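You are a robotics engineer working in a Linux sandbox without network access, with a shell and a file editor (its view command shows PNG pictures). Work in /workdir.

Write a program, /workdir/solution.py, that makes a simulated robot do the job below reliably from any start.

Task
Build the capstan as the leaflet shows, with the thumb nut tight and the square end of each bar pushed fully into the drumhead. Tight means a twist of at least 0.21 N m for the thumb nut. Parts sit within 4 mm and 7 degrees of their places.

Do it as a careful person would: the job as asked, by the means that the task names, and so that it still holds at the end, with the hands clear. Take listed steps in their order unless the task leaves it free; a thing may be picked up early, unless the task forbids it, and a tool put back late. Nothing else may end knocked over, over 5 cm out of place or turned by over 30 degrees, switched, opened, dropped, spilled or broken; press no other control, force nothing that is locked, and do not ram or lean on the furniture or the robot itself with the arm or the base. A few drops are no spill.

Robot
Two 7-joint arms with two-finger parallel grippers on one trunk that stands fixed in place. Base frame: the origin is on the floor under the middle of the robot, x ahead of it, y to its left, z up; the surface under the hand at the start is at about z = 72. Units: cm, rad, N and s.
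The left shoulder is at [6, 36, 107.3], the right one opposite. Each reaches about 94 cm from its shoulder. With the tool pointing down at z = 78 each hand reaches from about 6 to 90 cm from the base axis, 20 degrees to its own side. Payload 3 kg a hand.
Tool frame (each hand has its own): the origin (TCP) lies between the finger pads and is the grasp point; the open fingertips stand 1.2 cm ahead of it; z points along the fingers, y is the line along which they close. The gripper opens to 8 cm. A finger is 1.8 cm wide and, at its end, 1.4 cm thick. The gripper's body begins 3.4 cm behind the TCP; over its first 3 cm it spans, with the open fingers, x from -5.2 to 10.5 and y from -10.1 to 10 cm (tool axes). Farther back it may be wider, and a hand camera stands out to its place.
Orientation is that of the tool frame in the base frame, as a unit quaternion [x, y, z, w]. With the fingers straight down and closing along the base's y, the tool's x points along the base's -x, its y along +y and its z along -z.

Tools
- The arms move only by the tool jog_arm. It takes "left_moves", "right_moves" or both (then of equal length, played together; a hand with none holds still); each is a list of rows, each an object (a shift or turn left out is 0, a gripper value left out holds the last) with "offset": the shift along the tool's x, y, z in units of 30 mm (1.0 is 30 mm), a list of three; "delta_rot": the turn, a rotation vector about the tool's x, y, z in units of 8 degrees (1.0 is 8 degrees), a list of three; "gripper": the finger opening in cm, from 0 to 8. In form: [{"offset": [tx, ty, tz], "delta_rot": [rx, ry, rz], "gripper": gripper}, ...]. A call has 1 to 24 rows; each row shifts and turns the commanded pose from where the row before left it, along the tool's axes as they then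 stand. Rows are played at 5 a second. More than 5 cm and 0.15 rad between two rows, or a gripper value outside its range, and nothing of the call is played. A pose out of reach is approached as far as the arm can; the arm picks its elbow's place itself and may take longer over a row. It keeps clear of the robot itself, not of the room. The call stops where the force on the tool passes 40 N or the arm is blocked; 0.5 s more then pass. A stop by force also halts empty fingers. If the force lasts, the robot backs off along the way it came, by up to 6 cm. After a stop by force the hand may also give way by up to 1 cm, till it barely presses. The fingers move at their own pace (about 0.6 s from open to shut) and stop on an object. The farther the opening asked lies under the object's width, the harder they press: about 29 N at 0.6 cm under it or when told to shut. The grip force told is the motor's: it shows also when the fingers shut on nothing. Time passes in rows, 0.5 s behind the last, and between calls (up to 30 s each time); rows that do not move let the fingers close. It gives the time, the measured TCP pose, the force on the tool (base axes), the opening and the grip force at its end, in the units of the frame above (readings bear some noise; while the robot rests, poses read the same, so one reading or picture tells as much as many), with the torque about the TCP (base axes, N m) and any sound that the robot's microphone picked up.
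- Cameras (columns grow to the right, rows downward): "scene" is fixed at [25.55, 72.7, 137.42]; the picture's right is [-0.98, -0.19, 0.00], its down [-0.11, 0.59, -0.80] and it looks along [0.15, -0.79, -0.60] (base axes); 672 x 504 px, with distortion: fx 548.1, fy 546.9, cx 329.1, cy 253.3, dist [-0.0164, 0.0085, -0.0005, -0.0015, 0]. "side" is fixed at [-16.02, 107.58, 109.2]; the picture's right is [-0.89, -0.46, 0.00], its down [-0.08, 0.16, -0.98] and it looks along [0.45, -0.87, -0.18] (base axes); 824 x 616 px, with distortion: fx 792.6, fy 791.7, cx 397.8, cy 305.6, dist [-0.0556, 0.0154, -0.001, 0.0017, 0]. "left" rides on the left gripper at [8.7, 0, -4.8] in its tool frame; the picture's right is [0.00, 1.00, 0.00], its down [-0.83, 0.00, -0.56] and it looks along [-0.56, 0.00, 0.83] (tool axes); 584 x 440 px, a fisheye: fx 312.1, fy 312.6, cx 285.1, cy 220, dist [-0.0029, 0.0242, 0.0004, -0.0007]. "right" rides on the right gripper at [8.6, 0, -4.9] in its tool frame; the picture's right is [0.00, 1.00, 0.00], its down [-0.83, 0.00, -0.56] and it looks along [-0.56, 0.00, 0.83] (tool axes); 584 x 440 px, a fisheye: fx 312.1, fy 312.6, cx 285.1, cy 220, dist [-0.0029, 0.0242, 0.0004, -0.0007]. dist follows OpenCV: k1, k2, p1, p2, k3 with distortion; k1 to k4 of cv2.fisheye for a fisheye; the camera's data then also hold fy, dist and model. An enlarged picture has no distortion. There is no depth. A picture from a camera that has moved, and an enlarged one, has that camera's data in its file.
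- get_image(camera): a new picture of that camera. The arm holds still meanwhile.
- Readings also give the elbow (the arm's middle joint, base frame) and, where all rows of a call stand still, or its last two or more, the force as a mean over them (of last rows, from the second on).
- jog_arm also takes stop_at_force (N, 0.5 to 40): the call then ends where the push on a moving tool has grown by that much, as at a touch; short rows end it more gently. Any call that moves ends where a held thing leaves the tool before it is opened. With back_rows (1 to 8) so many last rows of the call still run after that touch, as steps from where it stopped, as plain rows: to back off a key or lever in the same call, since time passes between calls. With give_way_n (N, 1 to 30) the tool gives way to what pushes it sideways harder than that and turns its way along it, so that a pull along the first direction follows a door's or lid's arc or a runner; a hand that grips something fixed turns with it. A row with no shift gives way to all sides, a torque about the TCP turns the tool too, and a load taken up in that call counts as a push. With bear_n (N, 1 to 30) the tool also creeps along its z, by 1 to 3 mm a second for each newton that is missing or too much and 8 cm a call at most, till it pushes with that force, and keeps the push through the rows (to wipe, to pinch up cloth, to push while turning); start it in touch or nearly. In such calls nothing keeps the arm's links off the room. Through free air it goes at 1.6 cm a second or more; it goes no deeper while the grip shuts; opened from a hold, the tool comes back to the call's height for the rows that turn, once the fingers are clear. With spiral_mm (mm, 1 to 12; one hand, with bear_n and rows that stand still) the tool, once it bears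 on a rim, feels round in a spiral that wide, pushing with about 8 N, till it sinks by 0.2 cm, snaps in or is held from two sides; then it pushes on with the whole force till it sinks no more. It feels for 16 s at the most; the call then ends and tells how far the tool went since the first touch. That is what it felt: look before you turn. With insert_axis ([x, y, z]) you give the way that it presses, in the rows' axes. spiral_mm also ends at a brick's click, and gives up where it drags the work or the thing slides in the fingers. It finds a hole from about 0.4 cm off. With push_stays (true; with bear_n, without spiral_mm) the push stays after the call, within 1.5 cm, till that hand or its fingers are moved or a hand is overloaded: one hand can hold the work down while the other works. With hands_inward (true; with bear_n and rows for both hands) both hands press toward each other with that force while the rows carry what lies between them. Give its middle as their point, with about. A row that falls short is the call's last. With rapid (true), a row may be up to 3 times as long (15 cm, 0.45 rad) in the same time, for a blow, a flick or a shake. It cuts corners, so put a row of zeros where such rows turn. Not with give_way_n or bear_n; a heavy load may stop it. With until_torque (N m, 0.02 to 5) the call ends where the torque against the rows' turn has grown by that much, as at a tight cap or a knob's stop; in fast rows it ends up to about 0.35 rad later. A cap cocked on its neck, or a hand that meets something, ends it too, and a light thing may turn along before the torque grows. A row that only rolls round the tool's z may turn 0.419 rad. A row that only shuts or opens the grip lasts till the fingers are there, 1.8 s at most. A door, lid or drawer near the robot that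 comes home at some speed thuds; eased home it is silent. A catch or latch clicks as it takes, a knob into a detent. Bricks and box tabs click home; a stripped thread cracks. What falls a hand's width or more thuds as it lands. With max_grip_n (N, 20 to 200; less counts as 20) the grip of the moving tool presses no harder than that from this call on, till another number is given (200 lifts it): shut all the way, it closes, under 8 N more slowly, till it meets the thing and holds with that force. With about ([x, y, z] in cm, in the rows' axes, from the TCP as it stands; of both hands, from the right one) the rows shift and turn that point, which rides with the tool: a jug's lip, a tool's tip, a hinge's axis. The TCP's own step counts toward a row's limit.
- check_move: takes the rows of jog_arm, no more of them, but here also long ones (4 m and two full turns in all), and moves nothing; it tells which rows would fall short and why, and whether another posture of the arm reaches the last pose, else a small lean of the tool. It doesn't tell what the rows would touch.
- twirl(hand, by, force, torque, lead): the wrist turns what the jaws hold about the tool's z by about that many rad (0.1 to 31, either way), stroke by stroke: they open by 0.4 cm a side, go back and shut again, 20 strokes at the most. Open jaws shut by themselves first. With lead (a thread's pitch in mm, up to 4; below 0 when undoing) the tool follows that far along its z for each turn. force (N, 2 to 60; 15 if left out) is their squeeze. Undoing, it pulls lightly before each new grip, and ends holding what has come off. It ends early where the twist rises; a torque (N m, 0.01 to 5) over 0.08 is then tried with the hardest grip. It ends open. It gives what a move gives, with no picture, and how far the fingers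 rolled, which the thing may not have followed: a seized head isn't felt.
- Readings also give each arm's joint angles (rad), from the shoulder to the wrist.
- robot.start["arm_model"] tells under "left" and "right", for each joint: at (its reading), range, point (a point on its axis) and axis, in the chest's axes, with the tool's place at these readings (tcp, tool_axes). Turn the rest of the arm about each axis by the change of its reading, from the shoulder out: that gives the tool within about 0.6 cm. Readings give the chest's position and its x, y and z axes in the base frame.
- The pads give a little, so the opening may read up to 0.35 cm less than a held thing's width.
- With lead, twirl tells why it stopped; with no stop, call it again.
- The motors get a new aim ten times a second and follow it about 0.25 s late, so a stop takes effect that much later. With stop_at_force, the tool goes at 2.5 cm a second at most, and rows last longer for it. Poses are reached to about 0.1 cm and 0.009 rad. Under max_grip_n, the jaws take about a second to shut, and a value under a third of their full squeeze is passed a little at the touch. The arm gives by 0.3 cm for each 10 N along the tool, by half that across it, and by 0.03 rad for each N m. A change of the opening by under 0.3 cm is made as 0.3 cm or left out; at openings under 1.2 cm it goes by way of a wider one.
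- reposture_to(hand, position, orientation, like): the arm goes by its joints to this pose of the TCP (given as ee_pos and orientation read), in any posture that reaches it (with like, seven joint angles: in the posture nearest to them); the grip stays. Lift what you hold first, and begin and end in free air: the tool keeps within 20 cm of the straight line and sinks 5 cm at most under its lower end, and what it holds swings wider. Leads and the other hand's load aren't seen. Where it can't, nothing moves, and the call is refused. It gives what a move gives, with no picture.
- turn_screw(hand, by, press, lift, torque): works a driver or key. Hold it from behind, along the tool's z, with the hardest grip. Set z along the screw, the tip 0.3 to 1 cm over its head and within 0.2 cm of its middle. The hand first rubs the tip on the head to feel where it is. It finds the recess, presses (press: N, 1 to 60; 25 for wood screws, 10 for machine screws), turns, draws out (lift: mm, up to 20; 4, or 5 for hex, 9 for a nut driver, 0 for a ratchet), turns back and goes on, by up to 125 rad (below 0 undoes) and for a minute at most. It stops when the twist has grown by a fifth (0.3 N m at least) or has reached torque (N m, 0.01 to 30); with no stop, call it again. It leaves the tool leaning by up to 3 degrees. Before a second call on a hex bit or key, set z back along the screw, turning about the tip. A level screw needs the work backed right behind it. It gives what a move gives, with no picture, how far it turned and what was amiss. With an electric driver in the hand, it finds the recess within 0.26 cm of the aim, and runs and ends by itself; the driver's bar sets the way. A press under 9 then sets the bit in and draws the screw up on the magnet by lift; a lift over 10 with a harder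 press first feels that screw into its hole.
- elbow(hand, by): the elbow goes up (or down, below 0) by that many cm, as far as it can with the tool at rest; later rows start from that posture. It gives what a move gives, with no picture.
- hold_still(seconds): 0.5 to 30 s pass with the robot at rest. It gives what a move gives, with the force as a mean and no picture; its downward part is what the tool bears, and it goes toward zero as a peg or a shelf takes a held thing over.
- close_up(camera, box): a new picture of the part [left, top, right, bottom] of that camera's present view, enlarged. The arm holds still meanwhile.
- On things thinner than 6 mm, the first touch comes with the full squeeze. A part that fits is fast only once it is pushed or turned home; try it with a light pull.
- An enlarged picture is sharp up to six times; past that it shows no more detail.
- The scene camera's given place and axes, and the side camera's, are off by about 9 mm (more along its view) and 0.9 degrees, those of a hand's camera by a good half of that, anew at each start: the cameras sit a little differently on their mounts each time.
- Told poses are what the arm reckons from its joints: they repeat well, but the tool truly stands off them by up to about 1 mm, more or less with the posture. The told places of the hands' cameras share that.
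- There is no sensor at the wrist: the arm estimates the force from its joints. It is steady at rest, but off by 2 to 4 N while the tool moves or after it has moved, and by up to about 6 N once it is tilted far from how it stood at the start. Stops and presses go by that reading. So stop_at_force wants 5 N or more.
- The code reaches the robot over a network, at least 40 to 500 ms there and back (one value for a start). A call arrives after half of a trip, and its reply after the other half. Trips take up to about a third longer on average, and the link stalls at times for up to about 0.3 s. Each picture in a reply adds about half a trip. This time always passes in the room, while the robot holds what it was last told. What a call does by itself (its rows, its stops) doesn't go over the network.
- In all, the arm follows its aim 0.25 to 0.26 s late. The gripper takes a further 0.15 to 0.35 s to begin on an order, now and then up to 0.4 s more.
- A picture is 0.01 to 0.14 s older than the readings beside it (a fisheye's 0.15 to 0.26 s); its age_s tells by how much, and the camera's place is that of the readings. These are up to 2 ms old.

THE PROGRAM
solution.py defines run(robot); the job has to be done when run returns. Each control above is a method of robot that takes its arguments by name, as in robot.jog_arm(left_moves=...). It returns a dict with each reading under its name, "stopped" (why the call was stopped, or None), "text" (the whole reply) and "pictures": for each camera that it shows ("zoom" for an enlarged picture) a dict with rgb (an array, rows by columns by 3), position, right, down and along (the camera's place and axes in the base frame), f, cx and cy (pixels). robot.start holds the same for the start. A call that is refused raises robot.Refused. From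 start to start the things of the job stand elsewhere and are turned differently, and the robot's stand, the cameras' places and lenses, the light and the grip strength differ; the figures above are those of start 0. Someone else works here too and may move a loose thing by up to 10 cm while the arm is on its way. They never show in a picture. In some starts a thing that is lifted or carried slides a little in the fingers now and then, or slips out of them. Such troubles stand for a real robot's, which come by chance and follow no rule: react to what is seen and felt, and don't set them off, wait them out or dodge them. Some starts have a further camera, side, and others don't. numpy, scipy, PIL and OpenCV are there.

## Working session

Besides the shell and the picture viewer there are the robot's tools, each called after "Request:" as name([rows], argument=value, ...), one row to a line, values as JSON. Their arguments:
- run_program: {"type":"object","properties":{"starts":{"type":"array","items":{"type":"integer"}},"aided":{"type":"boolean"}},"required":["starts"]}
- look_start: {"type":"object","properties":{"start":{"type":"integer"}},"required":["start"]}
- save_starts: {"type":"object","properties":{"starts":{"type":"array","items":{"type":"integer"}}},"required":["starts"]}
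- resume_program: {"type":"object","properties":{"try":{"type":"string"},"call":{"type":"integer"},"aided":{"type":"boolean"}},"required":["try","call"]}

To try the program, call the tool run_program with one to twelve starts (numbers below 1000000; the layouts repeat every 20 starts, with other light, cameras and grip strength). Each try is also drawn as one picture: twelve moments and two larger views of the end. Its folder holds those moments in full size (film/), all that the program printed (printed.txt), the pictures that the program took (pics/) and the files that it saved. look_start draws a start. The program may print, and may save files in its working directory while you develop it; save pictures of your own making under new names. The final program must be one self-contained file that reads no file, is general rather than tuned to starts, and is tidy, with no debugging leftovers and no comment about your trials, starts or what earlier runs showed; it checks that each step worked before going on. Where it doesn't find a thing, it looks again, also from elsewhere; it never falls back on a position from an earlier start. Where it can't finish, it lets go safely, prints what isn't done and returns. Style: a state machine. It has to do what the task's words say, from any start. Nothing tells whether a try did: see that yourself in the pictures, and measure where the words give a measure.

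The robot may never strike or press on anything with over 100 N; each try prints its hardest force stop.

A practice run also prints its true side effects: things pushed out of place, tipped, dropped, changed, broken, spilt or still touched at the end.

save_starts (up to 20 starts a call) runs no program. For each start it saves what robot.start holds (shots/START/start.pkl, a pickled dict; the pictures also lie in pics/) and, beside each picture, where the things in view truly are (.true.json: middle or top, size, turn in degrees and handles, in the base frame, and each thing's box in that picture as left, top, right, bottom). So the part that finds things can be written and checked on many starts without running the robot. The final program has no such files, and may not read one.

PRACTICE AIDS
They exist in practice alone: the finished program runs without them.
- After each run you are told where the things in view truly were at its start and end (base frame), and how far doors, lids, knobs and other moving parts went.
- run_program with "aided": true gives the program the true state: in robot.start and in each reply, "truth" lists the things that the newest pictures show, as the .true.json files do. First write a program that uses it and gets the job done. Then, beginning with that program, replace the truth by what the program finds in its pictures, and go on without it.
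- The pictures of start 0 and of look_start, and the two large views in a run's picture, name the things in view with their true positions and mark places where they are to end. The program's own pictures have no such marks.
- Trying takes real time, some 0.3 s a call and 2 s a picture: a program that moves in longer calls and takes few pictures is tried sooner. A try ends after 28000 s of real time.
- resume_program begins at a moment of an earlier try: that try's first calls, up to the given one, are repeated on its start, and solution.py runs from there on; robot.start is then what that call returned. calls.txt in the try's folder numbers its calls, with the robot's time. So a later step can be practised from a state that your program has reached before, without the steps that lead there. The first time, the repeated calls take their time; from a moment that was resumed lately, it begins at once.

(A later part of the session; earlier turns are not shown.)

```bash
cd /workdir && cat src/d_search.py src/e_hand.py
```

```text
# ----------------------------------------------------------------------------
# Finding loose things by colour and outline
# ----------------------------------------------------------------------------

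MAT_LEVEL = 72.9
CELL = 0.15

# Logarithms of red and blue over green, less those of the mat.
HUES = {"mat": (0.0, 0.0), "table": (0.17, -0.14), "deck": (0.36, -0.41), "drum": (0.6, -0.47),
        "red": (1.0, -0.25), "ash": (0.35, -0.62), "brass": (0.43, -0.95)}


def hue(colours):
    logs = np.log(np.asarray(colours, float) + 2.0)
    return logs[..., ::2] - logs[..., 1:2]


def mat_hue(view):
    """The mat is the bluest wide patch before the robot."""
    spots = np.stack(np.meshgrid(np.arange(35.0, 75.0), np.arange(-30.0, 30.0), MAT_LEVEL), -1).reshape(-1, 3)
    pixels = view.project(spots)
    hues = hue(view.colours(pixels[view.shows(pixels)]))
    blueness = hues[:, 1] - hues[:, 0]
    return np.median(hues[blueness > np.percentile(blueness, 60)], axis=0)


class Kind:
    """A sort of thing: its shape, the hues that it shows and the ways in which it can rest."""

    def __init__(self, name, shape, hues, rests):
        self.name, self.shape, self.hues = name, shape, hues
        self.rests = []
        for tip, yaws in rests:
            body = Body(shape, tip)
            settled = shift(*-body.middle[:2], -body.points[:, 2].min()) @ tip
            self.rests += [turn(Z, yaw) @ settled for yaw in yaws]
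        self.radius = np.linalg.norm(body.points - body.middle, axis=1).max()


UPRIGHT = np.eye(4)
ALL_ROUND = range(0, 360, 15)
BARRELS = Kind("barrel", BARREL, ["deck"], [(UPRIGHT, range(0, 90, 6))])
WHELPS = Kind("whelp", WHELP, ["red"], [(tip, ALL_ROUND) for tip in (
    UPRIGHT, turn(X, 90), turn(X, -90), turn(Y, -90), turn(Y, 84), turn(X, 180))])
DRUMHEADS = Kind("drumhead", DRUMHEAD, ["drum"], [(UPRIGHT, [0]), (turn(X, 180), [0]), (turn(Y, 90), ALL_ROUND)])
NUTS = Kind("thumb nut", NUT, ["brass", "ash"], [
    (UPRIGHT, [0]), (turn(X, 180), [0]), (turn(Y, 35), range(0, 360, 45)), (turn(Y, 90), range(0, 360, 30))])
BARS = Kind("bar", BAR, ["ash", "brass", "deck"], [(UPRIGHT, range(0, 360, 5))])


class Plan:
    """A view laid flat on the mat, between two corners: the hue that is seen against each cell."""

    def __init__(self, view, low, high):
        self.eye, self.low = view.eye, np.asarray(low, float)
        xs, ys = (np.arange(a, b, CELL) for a, b in zip(low, high))
        pixels = view.project(np.stack(np.meshgrid(xs, ys, MAT_LEVEL), -1)[:, :, 0])
        hues = hue(view.colours(pixels)) - view.white
        self.seen = view.shows(pixels)
        self.hues = np.argmin([np.sum((hues - value) ** 2, -1) for value in HUES.values()], axis=0)

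    def mask(self, names):
        return self.seen & np.isin(self.hues, [list(HUES).index(name) for name in names])

    def cells(self, points):
        drop = np.maximum(self.eye[2] - points[..., 2:], 0.5)
        flat = self.eye[:2] + (points[..., :2] - self.eye[:2]) * (self.eye[2] - MAT_LEVEL) / drop
        return (flat - self.low) / CELL

    def point(self, cell, z):
        flat = self.low + CELL * np.asarray(cell)
        return np.r_[self.eye[:2] + (flat - self.eye[:2]) * (self.eye[2] - z) / (self.eye[2] - MAT_LEVEL), z]

    def draw(self, body, hues=None, corner=(0, 0), size=None):
        """The cells in which the body shows one of the hues, or shows at all."""
        canvas = np.zeros(self.seen.shape if size is None else size, np.uint8)
        for solid in sorted(body.shape, key=lambda solid: body.pose[2, :3] @ solid.middle):
            outline = cv2.convexHull(np.int32(8 * (self.cells(carry(body.pose, solid.points)) - corner)))
            cv2.fillConvexPoly(canvas, outline, int(hues is None or solid.material in hues), shift=3)
        return canvas


def grown(mask, cells):
    return cv2.dilate(np.uint8(mask), cv2.getStructuringElement(cv2.MORPH_ELLIPSE, (2 * cells + 1,) * 2))


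def match_rests(plan, kind, evidence, blob):
    """(score, share covered, body) for each way of resting, laid over the blob; the best first."""
    rows, columns = np.nonzero(blob)
    centre = (columns.mean(), rows.mean())
    matches = []
    for rest in kind.rests:
        body = Body(kind.shape, shift(z=MAT_LEVEL) @ rest)
        level = body.middle[2]
        body.pose = shift(*plan.point(centre, level)[:2]) @ body.pose
        cells = plan.cells(body.points)
        corner = np.floor(cells.min(0)).astype(int) - 3
        width, height = np.ceil(cells.max(0)).astype(int) + 4 - corner
        inside = plan.draw(body, kind.hues, corner, (height, width))
        left, top = columns.min() - width // 2, rows.min() - height // 2
        size = (int(np.ptp(columns) + width + 1), int(np.ptp(rows) + height + 1))
        window = cv2.warpAffine(evidence, np.float32([[1, 0, -left], [0, 1, -top]]), size, flags=cv2.INTER_NEAREST)
        scores = (cv2.matchTemplate(window, np.float32(inside), cv2.TM_CCORR)
                  - cv2.matchTemplate(np.maximum(window, 0), np.float32(grown(inside, 2) - inside), cv2.TM_CCORR) / 2)
        _, score, _, place = cv2.minMaxLoc(scores)
        moved = np.add(centre, place) + (left, top) - corner
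        body.pose = pose(plan.point(moved, level) - plan.point(centre, level)) @ body.pose
        matches.append((score, score / max(inside.sum(), 1), body))
    return sorted(matches, key=lambda match: -match[0])


def spot(plan, kind, known=()):
    """The things of a kind on the plan; each is a list of the poses that it may have, the best first."""
    unsure = ~plan.seen
    for body in known:
        unsure |= grown(plan.draw(body), 3) > 0
    mask = cv2.morphologyEx(np.uint8(plan.mask(kind.hues) & ~unsure), cv2.MORPH_OPEN, np.ones((2, 2))) > 0
    evidence = np.float32(np.where(unsure, 0, 2.0 * mask - 1))
    smallest = max(0.6, 0.12 * kind.radius**2) / CELL**2
    things = []
    for _ in range(20):
        labels, count = ndimage.label(grown(mask, 1))
        areas = ndimage.sum(mask, labels, np.arange(1, count + 1))
        if count == 0 or areas.max() < smallest:
            break
        blob = mask & (labels == 1 + np.argmax(areas))
        matches = match_rests(plan, kind, evidence, blob)
        score, covered, best = matches[0]
        explained = grown(plan.draw(best), 2) > 0
        if covered < 0.3 or not (explained & blob).any():
            mask &= ~blob
            continue
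        mask &= ~explained
        evidence[explained] = 0
        guesses = []
        for other, _, body in matches:
            if other > 0.7 * score and all(turn_between(body.pose, g.pose) > 25 for g in guesses):
                guesses.append(body)
        things.append(guesses[:6])
    return things


# ----------------------------------------------------------------------------
# The hands
# ----------------------------------------------------------------------------

DOWN = np.diag([-1.0, 1.0, -1.0, 1.0])


class Trouble(Exception):
    """A step did not go as planned."""


def stance(position, yaw, tilt=0.0):
    """A tool pose with the fingers down; its camera stands out opposite to yaw and rises with tilt."""
    return pose(position) @ turn(Z, yaw) @ turn(Y, tilt) @ DOWN


def stance_angles(tool):
    """Yaw, roll and tilt of a tool pose, in degrees."""
    return Rotation.from_matrix((tool @ DOWN)[:3, :3]).as_euler("ZXY", degrees=True)


class Hand:
    """One arm with its gripper and its camera."""

    def __init__(self, robot, readings, side):
        self.robot, self.readings, self.side = robot, readings, side
        self.sign = 1 if side == "left" else -1
        self.shoulder = np.array([6.0, 36.0 * self.sign, 107.3])
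        self.aim = self.pose
        self.lens = View(robot.start["pictures"][side])
        self.mount = inverse(self.pose) @ self.lens.pose
        self.white = None

    def reading(self, name):
        return np.array(self.readings[f"{self.side}_{name}"], float)

    @property
    def pose(self):
        return pose(self.reading("ee_pos"), Rotation.from_quat(self.reading("orientation")).as_matrix())

    @property
    def opening(self):
        return float(self.reading("grip_width"))

    @property
    def fingers(self):
        return Body(finger_shape(round(max(self.opening, 0.1), 1)), self.pose)

    def room(self, tool, opening, obstacles):
        """The least gap that the gripper and its camera would leave at a pose."""
        return min(clearance(Body(finger_shape(round(opening, 1)) + PALM, tool), obstacles),
                   clearance(Body([CAMERA], tool @ self.mount), obstacles))

    def bearing(self, tool):
        return heading(tool[:3, 3] - self.shoulder)

    def stretch(self, tool):
        """The least distance from shoulder to wrist for a tool pose; the straight arm has 71.9."""
        x, y, z = carry(inverse(tool), self.shoulder)
        return np.hypot(np.hypot(x, y) - 8.8, z + 20.7)

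    def wrist_yaw(self, tool):
        """The tool's yaw, counted within the turn that the wrist can make there."""
        middle = self.bearing(tool) - 45 * self.sign
        return middle + wrap(stance_angles(tool)[0] - middle)

    def path(self, goals, step):
        """Poses from the present aim through the goals, no further apart than one row may be."""
        poses = [self.aim]
        angles = stance_angles(self.aim)
        rough = self.bearing(self.aim) + self.sign * np.degrees(self.reading("joint angles")[6])
        angles[0] = rough + wrap(angles[0] - rough)
        for goal in goals:
            change = wrap(stance_angles(goal) - angles)
            if abs(change[0]) > 25:
                change[0] = self.wrist_yaw(goal) - angles[0]
            start, way = poses[-1][:3, 3], goal[:3, 3] - poses[-1][:3, 3]
            swing = np.hypot(change[0], change[2]) + abs(change[1])
            count = int(np.ceil(max(np.linalg.norm(way) / step, swing / min(8.2, 6 * step), 1e-3)))
            for share in np.arange(1, count + 1) / count:
                rotation = Rotation.from_euler("ZXY", angles + share * change, degrees=True).as_matrix()
                poses.append(pose(start + share * way, rotation) @ DOWN)
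            angles = angles + change
        return poses

    @staticmethod
    def rows(poses):
        steps = [untwist(inverse(a) @ b) for a, b in zip(poses, poses[1:])]
        return [{"offset": (s[:3] / 3).tolist(), "delta_rot": (np.degrees(s[3:]) / 8).tolist()} for s in steps]

    def call(self, control, **arguments):
        """Use a control that moves this hand; tells why it stopped early, if it did."""
        reply = getattr(self.robot, control)(**arguments)
        self.readings.update(reply)
        return reply["stopped"]

    def play(self, poses, grip=None, **options):
        """Lead the tool through the poses; tells why it stopped early, if it did."""
        rows = self.rows(poses)
        if grip is not None:
            rows[0]["gripper"] = float(grip)
        stopped = None
        for first in range(0, len(rows), 24):
            stopped = stopped or self.call("jog_arm", **{f"{self.side}_moves": rows[first:first + 24]}, **options)
        miss = untwist(inverse(poses[-1]) @ self.pose)
        if stopped or options.keys() - {"stop_at_force", "max_grip_n"} or np.linalg.norm(miss[:3]) > 0.6:
            self.aim = self.pose
        else:
            self.aim = poses[-1] @ twist(0.25 * miss)
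        return stopped

    def go(self, *goals, step=4.5, grip=None):
        """Move through free air."""
        poses = self.path(goals, step)
        stopped = self.play(poses + poses[-1:], grip)
        if stopped:
            raise Trouble(f"the {self.side} hand was stopped: {stopped}")
        miss = np.linalg.norm((self.pose - goals[-1])[:3, 3])
        if miss > 1.0 or turn_between(self.pose, goals[-1]) > 4:
            raise Trouble(f"the {self.side} hand falls short of its goal")

    def travel(self, goal, level, grip=None):
        """Rise to a safe level, go across and come down to the goal."""
        here = self.aim
        corners = [shift(z=level - tool[2, 3]) @ tool for tool in (here, goal) if tool[2, 3] < level]
        self.go(*corners, goal, grip=grip)

    def feel(self, goal, force, step=0.5):
        """Move until the goal is reached or the push has grown by force; true at a touch."""
        return bool(self.play(self.path([goal], step), stop_at_force=force))

    def grip(self, opening, **options):
        return self.play([self.aim] * 3, opening, **options)

    def camera_stance(self, point, yaw, tilt, distance):
        """The tool pose from which the camera has the point in its middle at that distance."""
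        tool = stance((0, 0, 0), yaw, tilt)
        return pose(point - carry(tool @ self.mount, distance * Z)) @ tool

    def look(self, points=None):
        """A picture from the hand's camera, enlarged to just show the points if there are any."""
        if points is None:
            picture = self.robot.get_image(camera=self.side)["pictures"][self.side]
        else:
            pixels = self.lens.lens(carry(inverse(self.pose @ self.mount), points))
            size = np.array([self.lens.width, self.lens.height]) - 1
            low, high = np.clip(pixels.min(0), 0, size), np.clip(pixels.max(0), 0, size)
            half = np.clip(np.max(high - low) / 2 + 8, 40, size / 2)
            middle = np.clip((low + high) / 2, half, size - half)
            window = [int(value) for value in (*(middle - half), *(middle + half))]
            picture = self.robot.close_up(camera=self.side, box=window)["pictures"]["zoom"]
        view = View(picture)
        view.tool, view.fingers = self.pose, self.fingers
        view.pose = view.tool @ self.mount
        if self.white is None:
            self.white = mat_hue(view)
        view.white = self.white
        return view
```

```bash
cd /workdir && cat src/f_bench.py src/g_job.py; cat dev/hooks.py dev/dv.py dev/build.sh
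```

```text
# ----------------------------------------------------------------------------
# What is known of the bench
# ----------------------------------------------------------------------------

HOLE_DEPTH = 2.6
SIXTHS = range(0, 360, 60)


class Place:
    """Where a part belongs, in the barrel's frame; turns are the yaws that it may have there."""

    def __init__(self, kind, name, where, turns=(0,)):
        self.kind, self.name, self.where, self.turns = kind, name, where, turns
        self.filled = False


def leaflet_places():
    """The places in the order of the leaflet's steps."""
    whelp = shift(BARREL_FLAT + 0.03, 0, DECK_TOP)
    bar = shift(DRUM_RADIUS - HOLE_DEPTH, 0, BARREL_TOP + HOLE_LEVEL)
    return [*(Place(WHELPS, f"whelp {n + 1}", turn(Z, yaw) @ whelp) for n, yaw in enumerate(SIXTHS)),
            Place(DRUMHEADS, "drumhead", shift(z=BARREL_TOP), SIXTHS),
            Place(NUTS, "thumb nut", shift(z=BARREL_TOP + HUB_TOP), range(0, 360, 30)),
            *(Place(BARS, f"bar {n + 1}", turn(Z, yaw) @ bar) for n, yaw in enumerate(SIXTHS))]


def hole_yaw(views, drumhead, others):
    """By how many degrees the bar holes in the rim are turned from the drumhead's x axis."""
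    angles = np.radians(np.arange(0, 360, 0.25))
    outward = np.column_stack([np.cos(angles), np.sin(angles), 0 * angles])
    half = round(4 * np.degrees(HOLE_MOUTH / 2 / DRUM_RADIUS))
    score = np.zeros(240)
    for view in views:
        rings = [carry(drumhead.pose, DRUM_RADIUS * outward + (HOLE_LEVEL + z) * Z) for z in (-0.2, 0, 0.15, 0.3)]
        pixels = view.project(np.array(rings))
        light = np.log(view.colours(pixels).sum(-1) + DARK).mean(0)
        sight = rings[1] - view.eye
        facing = -np.sum(unit(sight) * (outward @ drumhead.pose[:3, :3].T), 1)
        free = cast([view.fingers, *others], view.eye, unit(sight))[0] > np.linalg.norm(sight, axis=1)
        seen = ndimage.minimum_filter1d((facing > 0.15) & free & view.shows(pixels).all(0), 25, mode="wrap")
        rise = ndimage.gaussian_filter1d(light, 3, order=1, mode="wrap") * facing * seen
        score += (np.roll(rise, -half) - np.roll(rise, half)).reshape(6, -1).sum(0)
    return wrap(np.argmax(score) / 4, 60), score.max()


class Bench:
    """The barrel with what has been fitted to it, the mat and the loose parts."""

    def __init__(self, barrel, mat):
        self.barrel, self.mat = barrel, mat
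        self.places = leaflet_places()
        self.loose = {}
        self.stands = []

    def body(self, place):
        return Body(place.kind.shape, self.barrel.pose @ place.where)

    def built(self):
        return [self.barrel] + [self.body(place) for place in self.places if place.filled]

    def things(self, but=None):
        """All that stands on the mat, except for one loose part."""
        loose = [body for bodies in self.loose.values() for body in bodies if body is not but]
        return self.built() + self.stands + loose

    def plan(self, view):
        """The view laid flat over the mat and the table round it, short of the leaflet."""
        corners = self.mat.points[:, :2]
        return Plan(view, corners.min(0) - (8, 12), corners.max(0) + (2, 12))

    def take_stock(self, views):
        """Note the loose parts that the views show."""
        plans = [self.plan(view) for view in views]
        self.loose = {}
        for kind in (DRUMHEADS, WHELPS, BARS, NUTS):
            sighted = [(np.linalg.norm(guesses[0].middle - plan.eye), guesses[0])
                       for plan in plans for guesses in spot(plan, kind, self.things())]
            bodies = self.loose[kind] = []
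            for _, body in sorted(sighted, key=lambda sighting: sighting[0]):
                if all(np.linalg.norm(body.middle - other.middle) > 3 for other in bodies):
                    bodies.append(body)


def find_mat(plan):
    """The mat as a flat box."""
    mask = cv2.morphologyEx(np.uint8(plan.mask(["mat"])), cv2.MORPH_OPEN, np.ones((9, 9)))
    labels, _ = ndimage.label(grown(mask, 6))
    rows, columns = np.nonzero(mask & (labels == 1 + np.argmax(np.bincount(labels.ravel())[1:])))
    return plan.low + CELL * np.column_stack([columns, rows])


# ----------------------------------------------------------------------------
# The job
# ----------------------------------------------------------------------------

class Grip:
    """A way to hold a part: the tool's pose in the part's frame and the width between the pads."""

    def __init__(self, tool, width):
        self.tool, self.width = tool, width


FITTING_GRIPS = {
    WHELPS: [Grip(stance((1.17, 0, WHELP_HEIGHT), 180, -6), 0.8)],
    DRUMHEADS: [Grip(stance((0, 0, DRUM_TOP + 1.4), yaw), 4.2) for yaw in range(30, 360, 60)],
    NUTS: [Grip(stance((0, 0, 1.45), yaw), 2.7) for yaw in range(15, 360, 30)],
    BARS: [Grip(stance((3.9, 0, 0.37), 180), 0.8)],
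}
TRAVEL_LEVEL = 92.0


def effort(stretch):
    """Grows steeply as the arm straightens."""
    return np.exp((min(stretch, 90.0) - 66.0) / 2)


class State(Enum):
    FIND_BARREL = auto()
    CALIBRATE = auto()
    REVIEW = auto()
    SURVEY = auto()
    CHOOSE = auto()
    MEASURE = auto()
    GRASP = auto()
    SEAT_WHELP = auto()
    SEAT_DRUMHEAD = auto()
    SCREW_NUT = auto()
    PUSH_BAR = auto()
    CHECK = auto()
    RECOVER = auto()
    FINISH = auto()


FITTING_STATES = {WHELPS: State.SEAT_WHELP, DRUMHEADS: State.SEAT_DRUMHEAD, NUTS: State.SCREW_NUT, BARS: State.PUSH_BAR}


class Job:
    """The state machine; each state is the method of its name and returns the next state."""

    def __init__(self, robot):
        readings = dict(robot.start)
        self.hands = [Hand(robot, readings, side) for side in ("left", "right")]
        self.bench = None
        self.hand = self.place = self.part = self.grip = self.hold = None

    def run(self, state=State.FIND_BARREL):
        while state is not None:
            try:
                state = getattr(self, state.name.lower())()
            except Trouble as trouble:
                print(f"{state.name}: {trouble}")
                state = State.RECOVER

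    # ---- helpers ----

    def park(self, hand):
        spot_ = stance((36, 46 * hand.sign, 102), 0)
        if np.linalg.norm((hand.pose - spot_)[:3, 3]) > 2:
            hand.travel(spot_, TRAVEL_LEVEL)

    def use(self, hand):
        self.hand = hand
        self.park(next(other for other in self.hands if other is not hand))
        return hand

    def overview(self, x, y):
        views = []
        for hand in self.hands:
            hand.travel(stance((x, y + 19 * hand.sign, 106), 0, 25), TRAVEL_LEVEL, grip=8)
            views.append(hand.look())
        return views

    def look_at(self, point, yaw, tilt, distance, radius):
        hand = self.hand
        hand.travel(hand.camera_stance(point, yaw, tilt, distance), 88.0, grip=8)
        return hand.look(point + radius * np.r_[np.eye(3), -np.eye(3)])

    # ---- states ----

    def find_barrel(self):
        views = self.overview(54, 0)
        plans = [Plan(view, (20, -60), (100, 60)) for view in views]
        corners = np.concatenate([find_mat(plan) for plan in plans])
        low, high = corners.min(0), corners.max(0)
        mat = Body([box(*zip(low, high), (MAT_LEVEL - 0.9, MAT_LEVEL), "mat")], np.eye(4))
        found = [(fit([view], guesses[0], [view.fingers], (1, 1, 0.3, 0, 0, 5), 1.5), guesses[0])
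                 for view in views for guesses in spot(Plan(view, low - 4, high + 4), BARRELS)]
        share, barrel = max(found, key=lambda item: item[0])
        self.bench = Bench(barrel, mat)
        return State.CALIBRATE

    def calibrate(self):
        barrel = self.bench.barrel
        for hand in self.hands[::-1]:
            self.use(hand)
            point = barrel.position + 3 * Z
            views = []
            for yaw, tilt in ((0, 25), (0, -8), (80, -8), (80, 25), (-80, 25), (-80, -8), (-160, 0), (-160, 20)):
                tool = hand.camera_stance(point, hand.bearing(barrel.pose) + yaw * hand.sign, tilt, 25)
                if hand.stretch(tool) < 69 and len(views) < 6:
                    hand.travel(tool, 88.0)
                    views.append(hand.look(barrel.points))
            for reach in (1.5, 0.3):
                mount, place = hand.mount, barrel.pose

                def arrange(values):
                    hand.mount, barrel.pose = mount @ twist(values[:6]), place @ twist(values[6:])
                    for view in views:
                        view.pose = view.tool @ hand.mount

                spread = (0.5, 0.5, 0.5, 0.01, 0.01, 0.01, 0.7, 0.7, 0.5, 0.002, 0.002, 0.03)
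                share = adjust([(view, barrel) for view in views], [], arrange, spread, reach)
                barrel.pose = max((barrel.pose, barrel.pose @ turn(Z, 90)), key=lambda place: agreement(
                    views, Body(BARREL[3:4], place), [Body(BARREL[:3], place)]))
            print("calibrated", hand.side, len(views), share, hand.mount[:3, 3], barrel.position, heading(barrel.pose[:3, 0]))
        return State.SURVEY

    def survey(self):
        x, y, _ = self.bench.mat.middle
        self.bench.take_stock(self.overview(x, y))
        for kind, bodies in self.bench.loose.items():
            print(kind.name, [(b.middle.round(1).tolist(), round(heading(b.pose[:3, 0])), round(b.pose[2, 2], 1)) for b in bodies])
        return State.CHOOSE

    def targets(self, place, grip):
        return [self.bench.barrel.pose @ place.where @ turn(Z, yaw) @ grip.tool for yaw in place.turns]

    def choose(self):
        bench = self.bench
        empty = [place for place in bench.places if not place.filled]
        if not empty:
            return State.FINISH
        kind = empty[0].kind
        places, parts = [place for place in empty if place.kind is kind], bench.loose[kind]
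        if not parts:
            return State.SURVEY
        grip = FITTING_GRIPS[kind][0]
        backed = shift(3 if kind is BARS else 0)
        costs = np.array([[[effort(hand.stretch(self.targets(place, grip)[0] @ backed))
                            + effort(hand.stretch(stance(part.middle + 3 * Z, 0)))
                            for part in parts] for place in places] for hand in self.hands])
        pairs = zip(*linear_sum_assignment(costs.min(0)))
        row, column = min(pairs, key=lambda pair: np.linalg.norm(parts[pair[1]].middle - bench.barrel.position))
        self.place, self.part = places[row], parts[column]
        self.use(self.hands[np.argmin(costs[:, row, column])])
        print("CHOSE", self.place.name, heading((bench.barrel.pose @ self.place.where)[:3, 0]), self.hand.side, self.part.middle)
        return State.MEASURE

    def measure(self):
        hand, bench, part, kind = self.hand, self.bench, self.part, self.place.kind
        others = bench.things(but=part)
        self.views, guesses = [], []
        point = part.middle
        for yaw in (0, 75):
            view = self.look_at(point, hand.bearing(part.pose) + yaw, 0, 24, kind.radius + 2.5)
            self.views.append(view)
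            sighted = spot(Plan(view, point[:2] - 12, point[:2] + 12), kind, bench.built())
            sighted = [g for g in sighted if np.linalg.norm((g[0].middle - point)[:2]) < 3]
            if not sighted:
                bench.loose[kind].remove(part)
                return State.SURVEY
            guesses += min(sighted, key=lambda g: np.linalg.norm(g[0].middle - point))
        guesses += [Body(WHELP_IN_HOLDER, guess.pose) for guess in guesses if kind is WHELPS and guess.pose[2, 2] > 0.9]
        shares = [fit(self.views, guess, others, (0.7, 0.7, 0.7, 1, 1, 8), 0.8, pivot=pose(guess.middle)) for guess in guesses]
        best = guesses[np.argmax(shares)]
        part.pose = best.pose
        if best.shape is WHELP_IN_HOLDER:
            bench.stands.append(Body(HOLDER, best.pose))
        if kind is DRUMHEADS:
            yaw, strength = hole_yaw(self.views, part, others)
            print("holes", yaw, strength)
            part.pose = part.pose @ turn(Z, yaw)
        if kind is BARS:
            part.pose = max((part.pose @ turn(X, roll) for roll in range(0, 360, 90)), key=lambda place: place[2, 2])
        print("measured", max(shares), part.position, stance_angles(part.pose @ DOWN))
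        return State.GRASP

    def grasp(self):
        hand, bench, part, kind = self.hand, self.bench, self.part, self.place.kind
        others = bench.things(but=part)

        def cost(grip):
            tool = part.pose @ grip.tool
            room = hand.room(tool, grip.width + 1.4, others)
            return 5 * (1 - room) + effort(hand.stretch(tool)) + abs(hand.wrist_yaw(tool) - hand.bearing(tool)) / 200

        grip = self.grip = min(FITTING_GRIPS[kind], key=cost)
        hand.travel(part.pose @ grip.tool @ shift(z=-3.5), 88.0, grip=min(8.0, grip.width + 3.5))
        view = hand.look(part.points)
        share = fit([view, *self.views], part, [view.fingers, *others], (0.2, 0.2, 0.2, 2, 2, 2), 0.3)
        fit([view], part, [view.fingers, *others], (0.08, 0.08, 0.03, 0.1, 0.1, 0.1), 0.2)
        tool = part.pose @ grip.tool
        hand.go(tool @ shift(z=-2.2), grip=grip.width + 1.4)
        if hand.feel(tool, 10):
            raise Trouble("touched")
        self.hold = inverse(hand.pose) @ part.pose
        print("hold planned", untwist(grip.tool @ self.hold))
        hand.grip(0)
        if abs(hand.opening - grip.width) > 0.3:
            raise Trouble("missed")
        hand.go(shift(z=2) @ hand.aim, step=1.0)
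        bench.loose[kind].remove(part)
        return FITTING_STATES[kind]

    def sight(self, points):
        """Measure the held part and the barrel in one picture."""
        hand, bench, part = self.hand, self.bench, self.part
        part.pose = hand.pose @ self.hold
        view = hand.look(np.r_[part.points, points])
        around = [view.fingers, *bench.built()]
        fit([view], part, around, (0.15, 0.04, 0.15, 0.5, 2, 0.7), 0.4, pivot=view.tool)
        self.hold = inverse(view.tool) @ part.pose
        print("hold seen", untwist(self.grip.tool @ self.hold))
        fit([view], bench.barrel, [part, *around], (0.3, 0.3, 0.15, 0.2, 0.2, 1), 0.5)
        return view

    def tool_for(self, offset, yaw=0):
        return self.bench.barrel.pose @ self.place.where @ offset @ turn(Z, yaw) @ inverse(self.hold)

    def seat_miss(self, yaw=0):
        """Where the held part is, in the frame of its place."""
        return inverse(self.bench.barrel.pose @ self.place.where @ turn(Z, yaw)) @ self.hand.pose @ self.hold

    def seat_whelp(self):
        hand = self.hand
        hand.travel(self.tool_for(shift(1.0, 0, 2.0)), TRAVEL_LEVEL)
        self.sight(carry(self.bench.barrel.pose @ self.place.where, [(5, 6, 0), (5, -6, 0), (6, 0, -1.6)]))
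        hand.go(self.tool_for(shift(-0.02, 0, 1.6)), step=0.6)
        print("above", untwist(self.seat_miss()))
        hand.feel(self.tool_for(shift(-0.02, 0, 0.0)), 10, 0.2)
        print("seated", untwist(self.seat_miss()))
        if self.seat_miss()[2, 3] > 0.25:
            raise Trouble("blocked")
        hand.grip(1.4)
        hand.go(shift(z=2.5) @ hand.aim @ shift(0.3), step=1.0)
        return State.CHECK

    def free_yaw(self):
        hand = self.hand
        return min(self.place.turns, key=lambda yaw: abs(wrap(
            stance_angles(self.tool_for(UPRIGHT, yaw))[0] - hand.bearing(self.bench.barrel.pose))))

    def seat_drumhead(self):
        hand, bench = self.hand, self.bench
        yaw = self.free_yaw()
        hand.travel(self.tool_for(shift(z=5.0), yaw) @ shift(-7), TRAVEL_LEVEL)
        view = self.sight(bench.barrel.points)
        turned, strength = hole_yaw([view], self.part, [])
        print("holes", turned, strength)
        self.hold = self.hold @ turn(Z, turned)
        hand.go(self.tool_for(shift(z=5.0), yaw), self.tool_for(shift(z=4.4), yaw), step=2.0)
        print("above", untwist(self.seat_miss(yaw)))
        hand.feel(self.tool_for(shift(z=0.0), yaw), 10, 0.2)
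        print("seated", untwist(self.seat_miss(yaw)))
        if self.seat_miss()[2, 3] > 0.25:
            raise Trouble("blocked")
        hand.grip(6.0)
        hand.go(shift(z=3) @ hand.aim, step=1.5)
        return State.CHECK

    def screw_nut(self):
        hand, bench = self.hand, self.bench
        yaw = self.free_yaw()
        hand.travel(self.tool_for(shift(z=3.5), yaw) @ shift(-3), TRAVEL_LEVEL)
        view = self.sight(bench.barrel.points)
        hand.go(self.tool_for(shift(z=2.0), yaw), self.tool_for(shift(z=1.1), yaw), step=1.5)
        print("above", untwist(self.seat_miss(yaw)))
        hand.feel(self.tool_for(shift(z=0.0), yaw), 6, 0.15)
        print("touch", untwist(self.seat_miss(yaw)))
        for _ in range(3):
            hand.call("twirl", hand=hand.side, by=16, force=25, torque=0.28, lead=1.25)
            hand.aim = hand.pose
            print("twirled", untwist(self.seat_miss(yaw)), {k: v for k, v in hand.readings.items() if not k.startswith(("left", "right", "chest", "arm", "pic", "text", "truth"))})
            if "twist" in hand.readings["text"]:
                break
        hand.go(shift(z=3) @ hand.aim, step=1.5)
        return State.CHECK

    def push_bar(self):
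        hand, bench = self.hand, self.bench
        hand.travel(self.tool_for(shift(HOLE_DEPTH + 1.2, 2.2, 7.0)), 89.0)
        seat = next(place for place in bench.places if place.kind is DRUMHEADS)
        drum = bench.body(seat)
        view = self.sight(drum.points)
        drum = bench.body(seat)
        around = [view.fingers, self.part, *(b for b in bench.built() if b.shape is not DRUMHEAD)]
        fit([view], drum, around, (0.1, 0.1, 0.05, 0.2, 0.2, 0), 0.3)
        turned, strength = hole_yaw([view], drum, around)
        print("holes", turned, strength)
        self.place.where = inverse(bench.barrel.pose) @ drum.pose @ turn(Z, turned) @ inverse(seat.where) @ self.place.where
        hand.go(self.tool_for(shift(HOLE_DEPTH + 1.2, 0, 3.0)), self.tool_for(shift(HOLE_DEPTH + 1.2)), self.tool_for(shift(HOLE_DEPTH + 0.4)), step=2.0)
        print("before", untwist(self.seat_miss()))
        hand.look(np.r_[drum.points, self.hand.fingers.points[:6]])
        for force in (8, 14):
            hand.feel(self.tool_for(shift(-0.4)), force, 0.2)
            print("pushed", untwist(self.seat_miss()))
        hand.grip(1.8)
        hand.go(shift(z=3) @ hand.aim, step=1.5)
        return State.CHECK

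    def check(self):
        self.place.filled = True
        return State.CHOOSE

    def recover(self):
        return None

    def finish(self):
        return None


def run(robot):
    Job(robot).run()

# ---- development hooks ----
import pickle as _pk, time as _time
np.set_printoptions(precision=2, suppress=True, linewidth=200)
_N=[0]
_look=Hand.look
def _look2(self,points=None):
    v=_look(self,points); _N[0]+=1; v.n=_N[0]
    d={k:x for k,x in v.__dict__.items() if k not in('smooth','rgb','fingers')}; d['opening']=self.opening; d['side']=self.side; d['t']=self.readings['t']
    d['png']=cv2.imencode('.png',v.rgb.astype(np.uint8))[1]
    _pk.dump(d,open(f'v{v.n:03d}.pkl','wb')); print(f'  look v{v.n:03d}',self.side,'wide' if points is None else 'zoom'); return v
Hand.look=_look2
_call=Hand.call
_C=[0]
def _call2(self,control,**a):
    r=_call(self,control,**a); R=self.readings; s=self.side
    rows=a.get(s+'_moves',[]); opt={k:x for k,x in a.items() if 'moves' not in k}
    print(f"    t{R['t']} {s[0]} {control[:5]} {len(rows)} {opt if opt else ''} p{self.pose[:3,3]} a{stance_angles(self.pose).round(1)} F{self.reading('ft_force').round(0)} M{self.reading('moment')} w{self.opening} j7 {np.degrees(self.reading('joint angles')[6]):.0f}", (r or '')[:110])
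    txt=R.get('text','')
    if control!='jog_arm' or 'sound' in txt or 'heard' in txt or 'spiral_mm' in a or 'bear_n' in a:
        print('      TEXT',' | '.join(l for l in txt.split('\n') if not l.startswith(('left_','right_','chest','t:')))[:600])
    return r
Hand.call=_call2
_fit=fit
def _dots(im,px,col):
    for u in px:
        if np.all(np.abs(u)<1e4): cv2.circle(im,(int(u[0]*8),int(u[1]*8)),5,col,-1,cv2.LINE_AA,3)
_F=[]
def fit(views,body,others,spread,reach,pivot=None,**k):
    p0=body.pose; r=_fit(views,body,others,spread,reach,pivot,**k)
    name=next((n for n,s in globals().items() if s is body.shape),'?')
    _F.append((name,[getattr(v,'n',0) for v in views],p0,body.pose,r))
    _pk.dump(_F,open('fits.pkl','wb'))
    d=untwist(inverse(p0)@body.pose)
    print(f'  fit#{len(_F)-1} {name} {[getattr(v,"n",0) for v in views]} share {r:.2f} at {body.position} d {d[:3]} {np.degrees(d[3:]).round(1)}')
    return r
import sys,glob,pickle,json,os
import numpy as np,cv2
np.set_printoptions(precision=3,suppress=True,linewidth=200)
for f in sorted(glob.glob('/workdir/src/[a-y]_*.py')): exec(compile(open(f).read(),f,'exec'))
def load(path,err=np.eye(4)):
    d=pickle.load(open(path,'rb')); v=View(list(d['pictures'].values())[0]); v.pose=v.pose@err; v.reply=d; return v
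def loadpic(png,err=np.eye(4)):
    c=json.load(open(png[:-4]+'.json')); c['rgb']=cv2.imread(png)[:,:,::-1]; v=View(c); v.pose=v.pose@err; return v
def bright(v,g=0.65,k=1):
    im=(255*(v.rgb[:,:,::-1]/255.)**g).astype(np.uint8).copy()
    return cv2.resize(im,None,fx=k,fy=k,interpolation=cv2.INTER_CUBIC) if k!=1 else im
def dots(im,px,col,k=1,r=0):
    for u in np.atleast_2d(px):
        if np.all(np.abs(u)<1e4): cv2.circle(im,(int(((u[0]+.5)*k-.5)*8),int(((u[1]+.5)*k-.5)*8)),max(4,r*8),col,-1,cv2.LINE_AA,3)
def overlay(v,bodies,k=1,im=None,col=(0,255,0),sp=6):
    if im is None: im=bright(v,k=k)
    for b in bodies:
        e=carry(inverse(b.pose),v.eye)
        for s in b.shape:
            p,t=s.outline(e,b.pose[2,:3],sp*np.linalg.norm(e-s.middle)/v.focal[0])
            if not len(p): continue
            P=carry(b.pose,p); d=np.linalg.norm(P-v.eye,axis=1)
            ok=cast(bodies,v.eye,unit(P-v.eye))[0]>d-0.1
            dots(im,v.project(P[ok]),col,k)
    return im
def tile(ims,cols,path=None,H=None):
    if H: ims=[cv2.resize(i,(int(i.shape[1]*H/i.shape[0]),H),interpolation=cv2.INTER_AREA) for i in ims]
    h=max(i.shape[0] for i in ims); ims=[np.pad(i,((0,h-i.shape[0]),(0,0),(0,0))) for i in ims]
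    rows=[np.hstack(ims[i:i+cols]) for i in range(0,len(ims),cols)]
    W=max(r.shape[1] for r in rows)
    out=np.vstack([np.pad(r,((0,0),(0,W-r.shape[1]),(0,0))) for r in rows])
    cv2.imwrite(path or '/workdir/m1.png',out)
def truth(s):
    th={}
    for f in glob.glob(f'/workdir/shots/{s}/pics/*.true.json'):
        for t in json.load(open(f))['things']: th[(t['name'],tuple(t['centre']))]=t
    return list(th.values())
def true_bodies(things):
    out=[]
    for t in things:
        c=np.array(t['centre']); R=turn(Z,t['yaw']); n=t['name']
        if n=='capstan barrel': out.append(('barrel',Body(BARREL,pose(c)@R@shift(z=-5.85))))
        if n=='capstan whelp': out.append(('whelp',Body(WHELP,pose(c)@R@shift(-1.08,0,-2.9))))
        if n=='capstan bar': out.append(('bar',Body(BAR,pose(c)@R@shift(-5.2))))
        if n=='drumhead': out.append(('drum',Body(DRUMHEAD,pose(c)@R@shift(z=-1.62))))
        if n=='thumb nut': out.append(('nut',Body(NUT,pose(c)@R@shift(z=-.9))))
    return out
def lv(run,n):
    r=glob.glob(f'/workdir/runs/{run}*')[0]; d=pickle.load(open(f'{r}/v{n:03d}.pkl','rb'))
    v=View.__new__(View); v.__dict__.update(d); v.rgb=cv2.imdecode(d['png'],1).astype(np.float32); v.smooth=cv2.GaussianBlur(v.rgb,(0,0),0.8)
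    v.fingers=Body(finger_shape(max(d['opening'],.1)),v.tool); return v
def fits(run): return pickle.load(open(glob.glob(f'/workdir/runs/{run}*')[0]+'/fits.pkl','rb'))
def show(run,ns,cols=3,H=440,path=None,raw=False,g=0.65):
    try: F=fits(run)
    except Exception: F=[]
    ims=[]
    for n in ns:
        v=lv(run,n); im=bright(v,g); best={}
        for name,vs,p0,p1,r in F:
            key=(name,tuple(np.round(p1[:2,3]/2.5)))
            if n in vs and name!='?' and r>=best.get(key,(0,))[0]: best[key]=(r,Body(globals()[name],p1))
        if not raw:
            for r,b in best.values(): overlay(v,[b],im=im,sp=9,col=(0,255,0) if r>.55 else (0,0,255))
        cv2.putText(im,str(n),(5,25),0,0.8,(255,255,255),2); ims.append(im)
    tile(ims,cols,path,H)
def diag(v,body,others,g=0.6,k=1,mag=6):
    im=bright(v,g,k); p,n,st=expected_edges(v,body,others); px=v.project(carry(body.pose,p))
    off,good=find_edges(v,px,n,st,6.0)
    for u,nn,o,gd in zip(px,n,off,good):
        dots(im,u,(0,255,0) if gd and abs(o)<1.5 else (0,255,255) if gd else (255,0,255),k,1)
        if gd: cv2.line(im,tuple(np.int32(u*k*8)),tuple(np.int32((u+mag*o*nn)*k*8)),(255,255,255),1,cv2.LINE_AA,3)
    return im
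#!/bin/sh
# usage: build.sh [extra files]
cd /workdir; cat src/[a-y]_*.py "$@" > solution.py; python3 -c "import ast;ast.parse(open('/workdir/solution.py').read())"; wc -l solution.py
```

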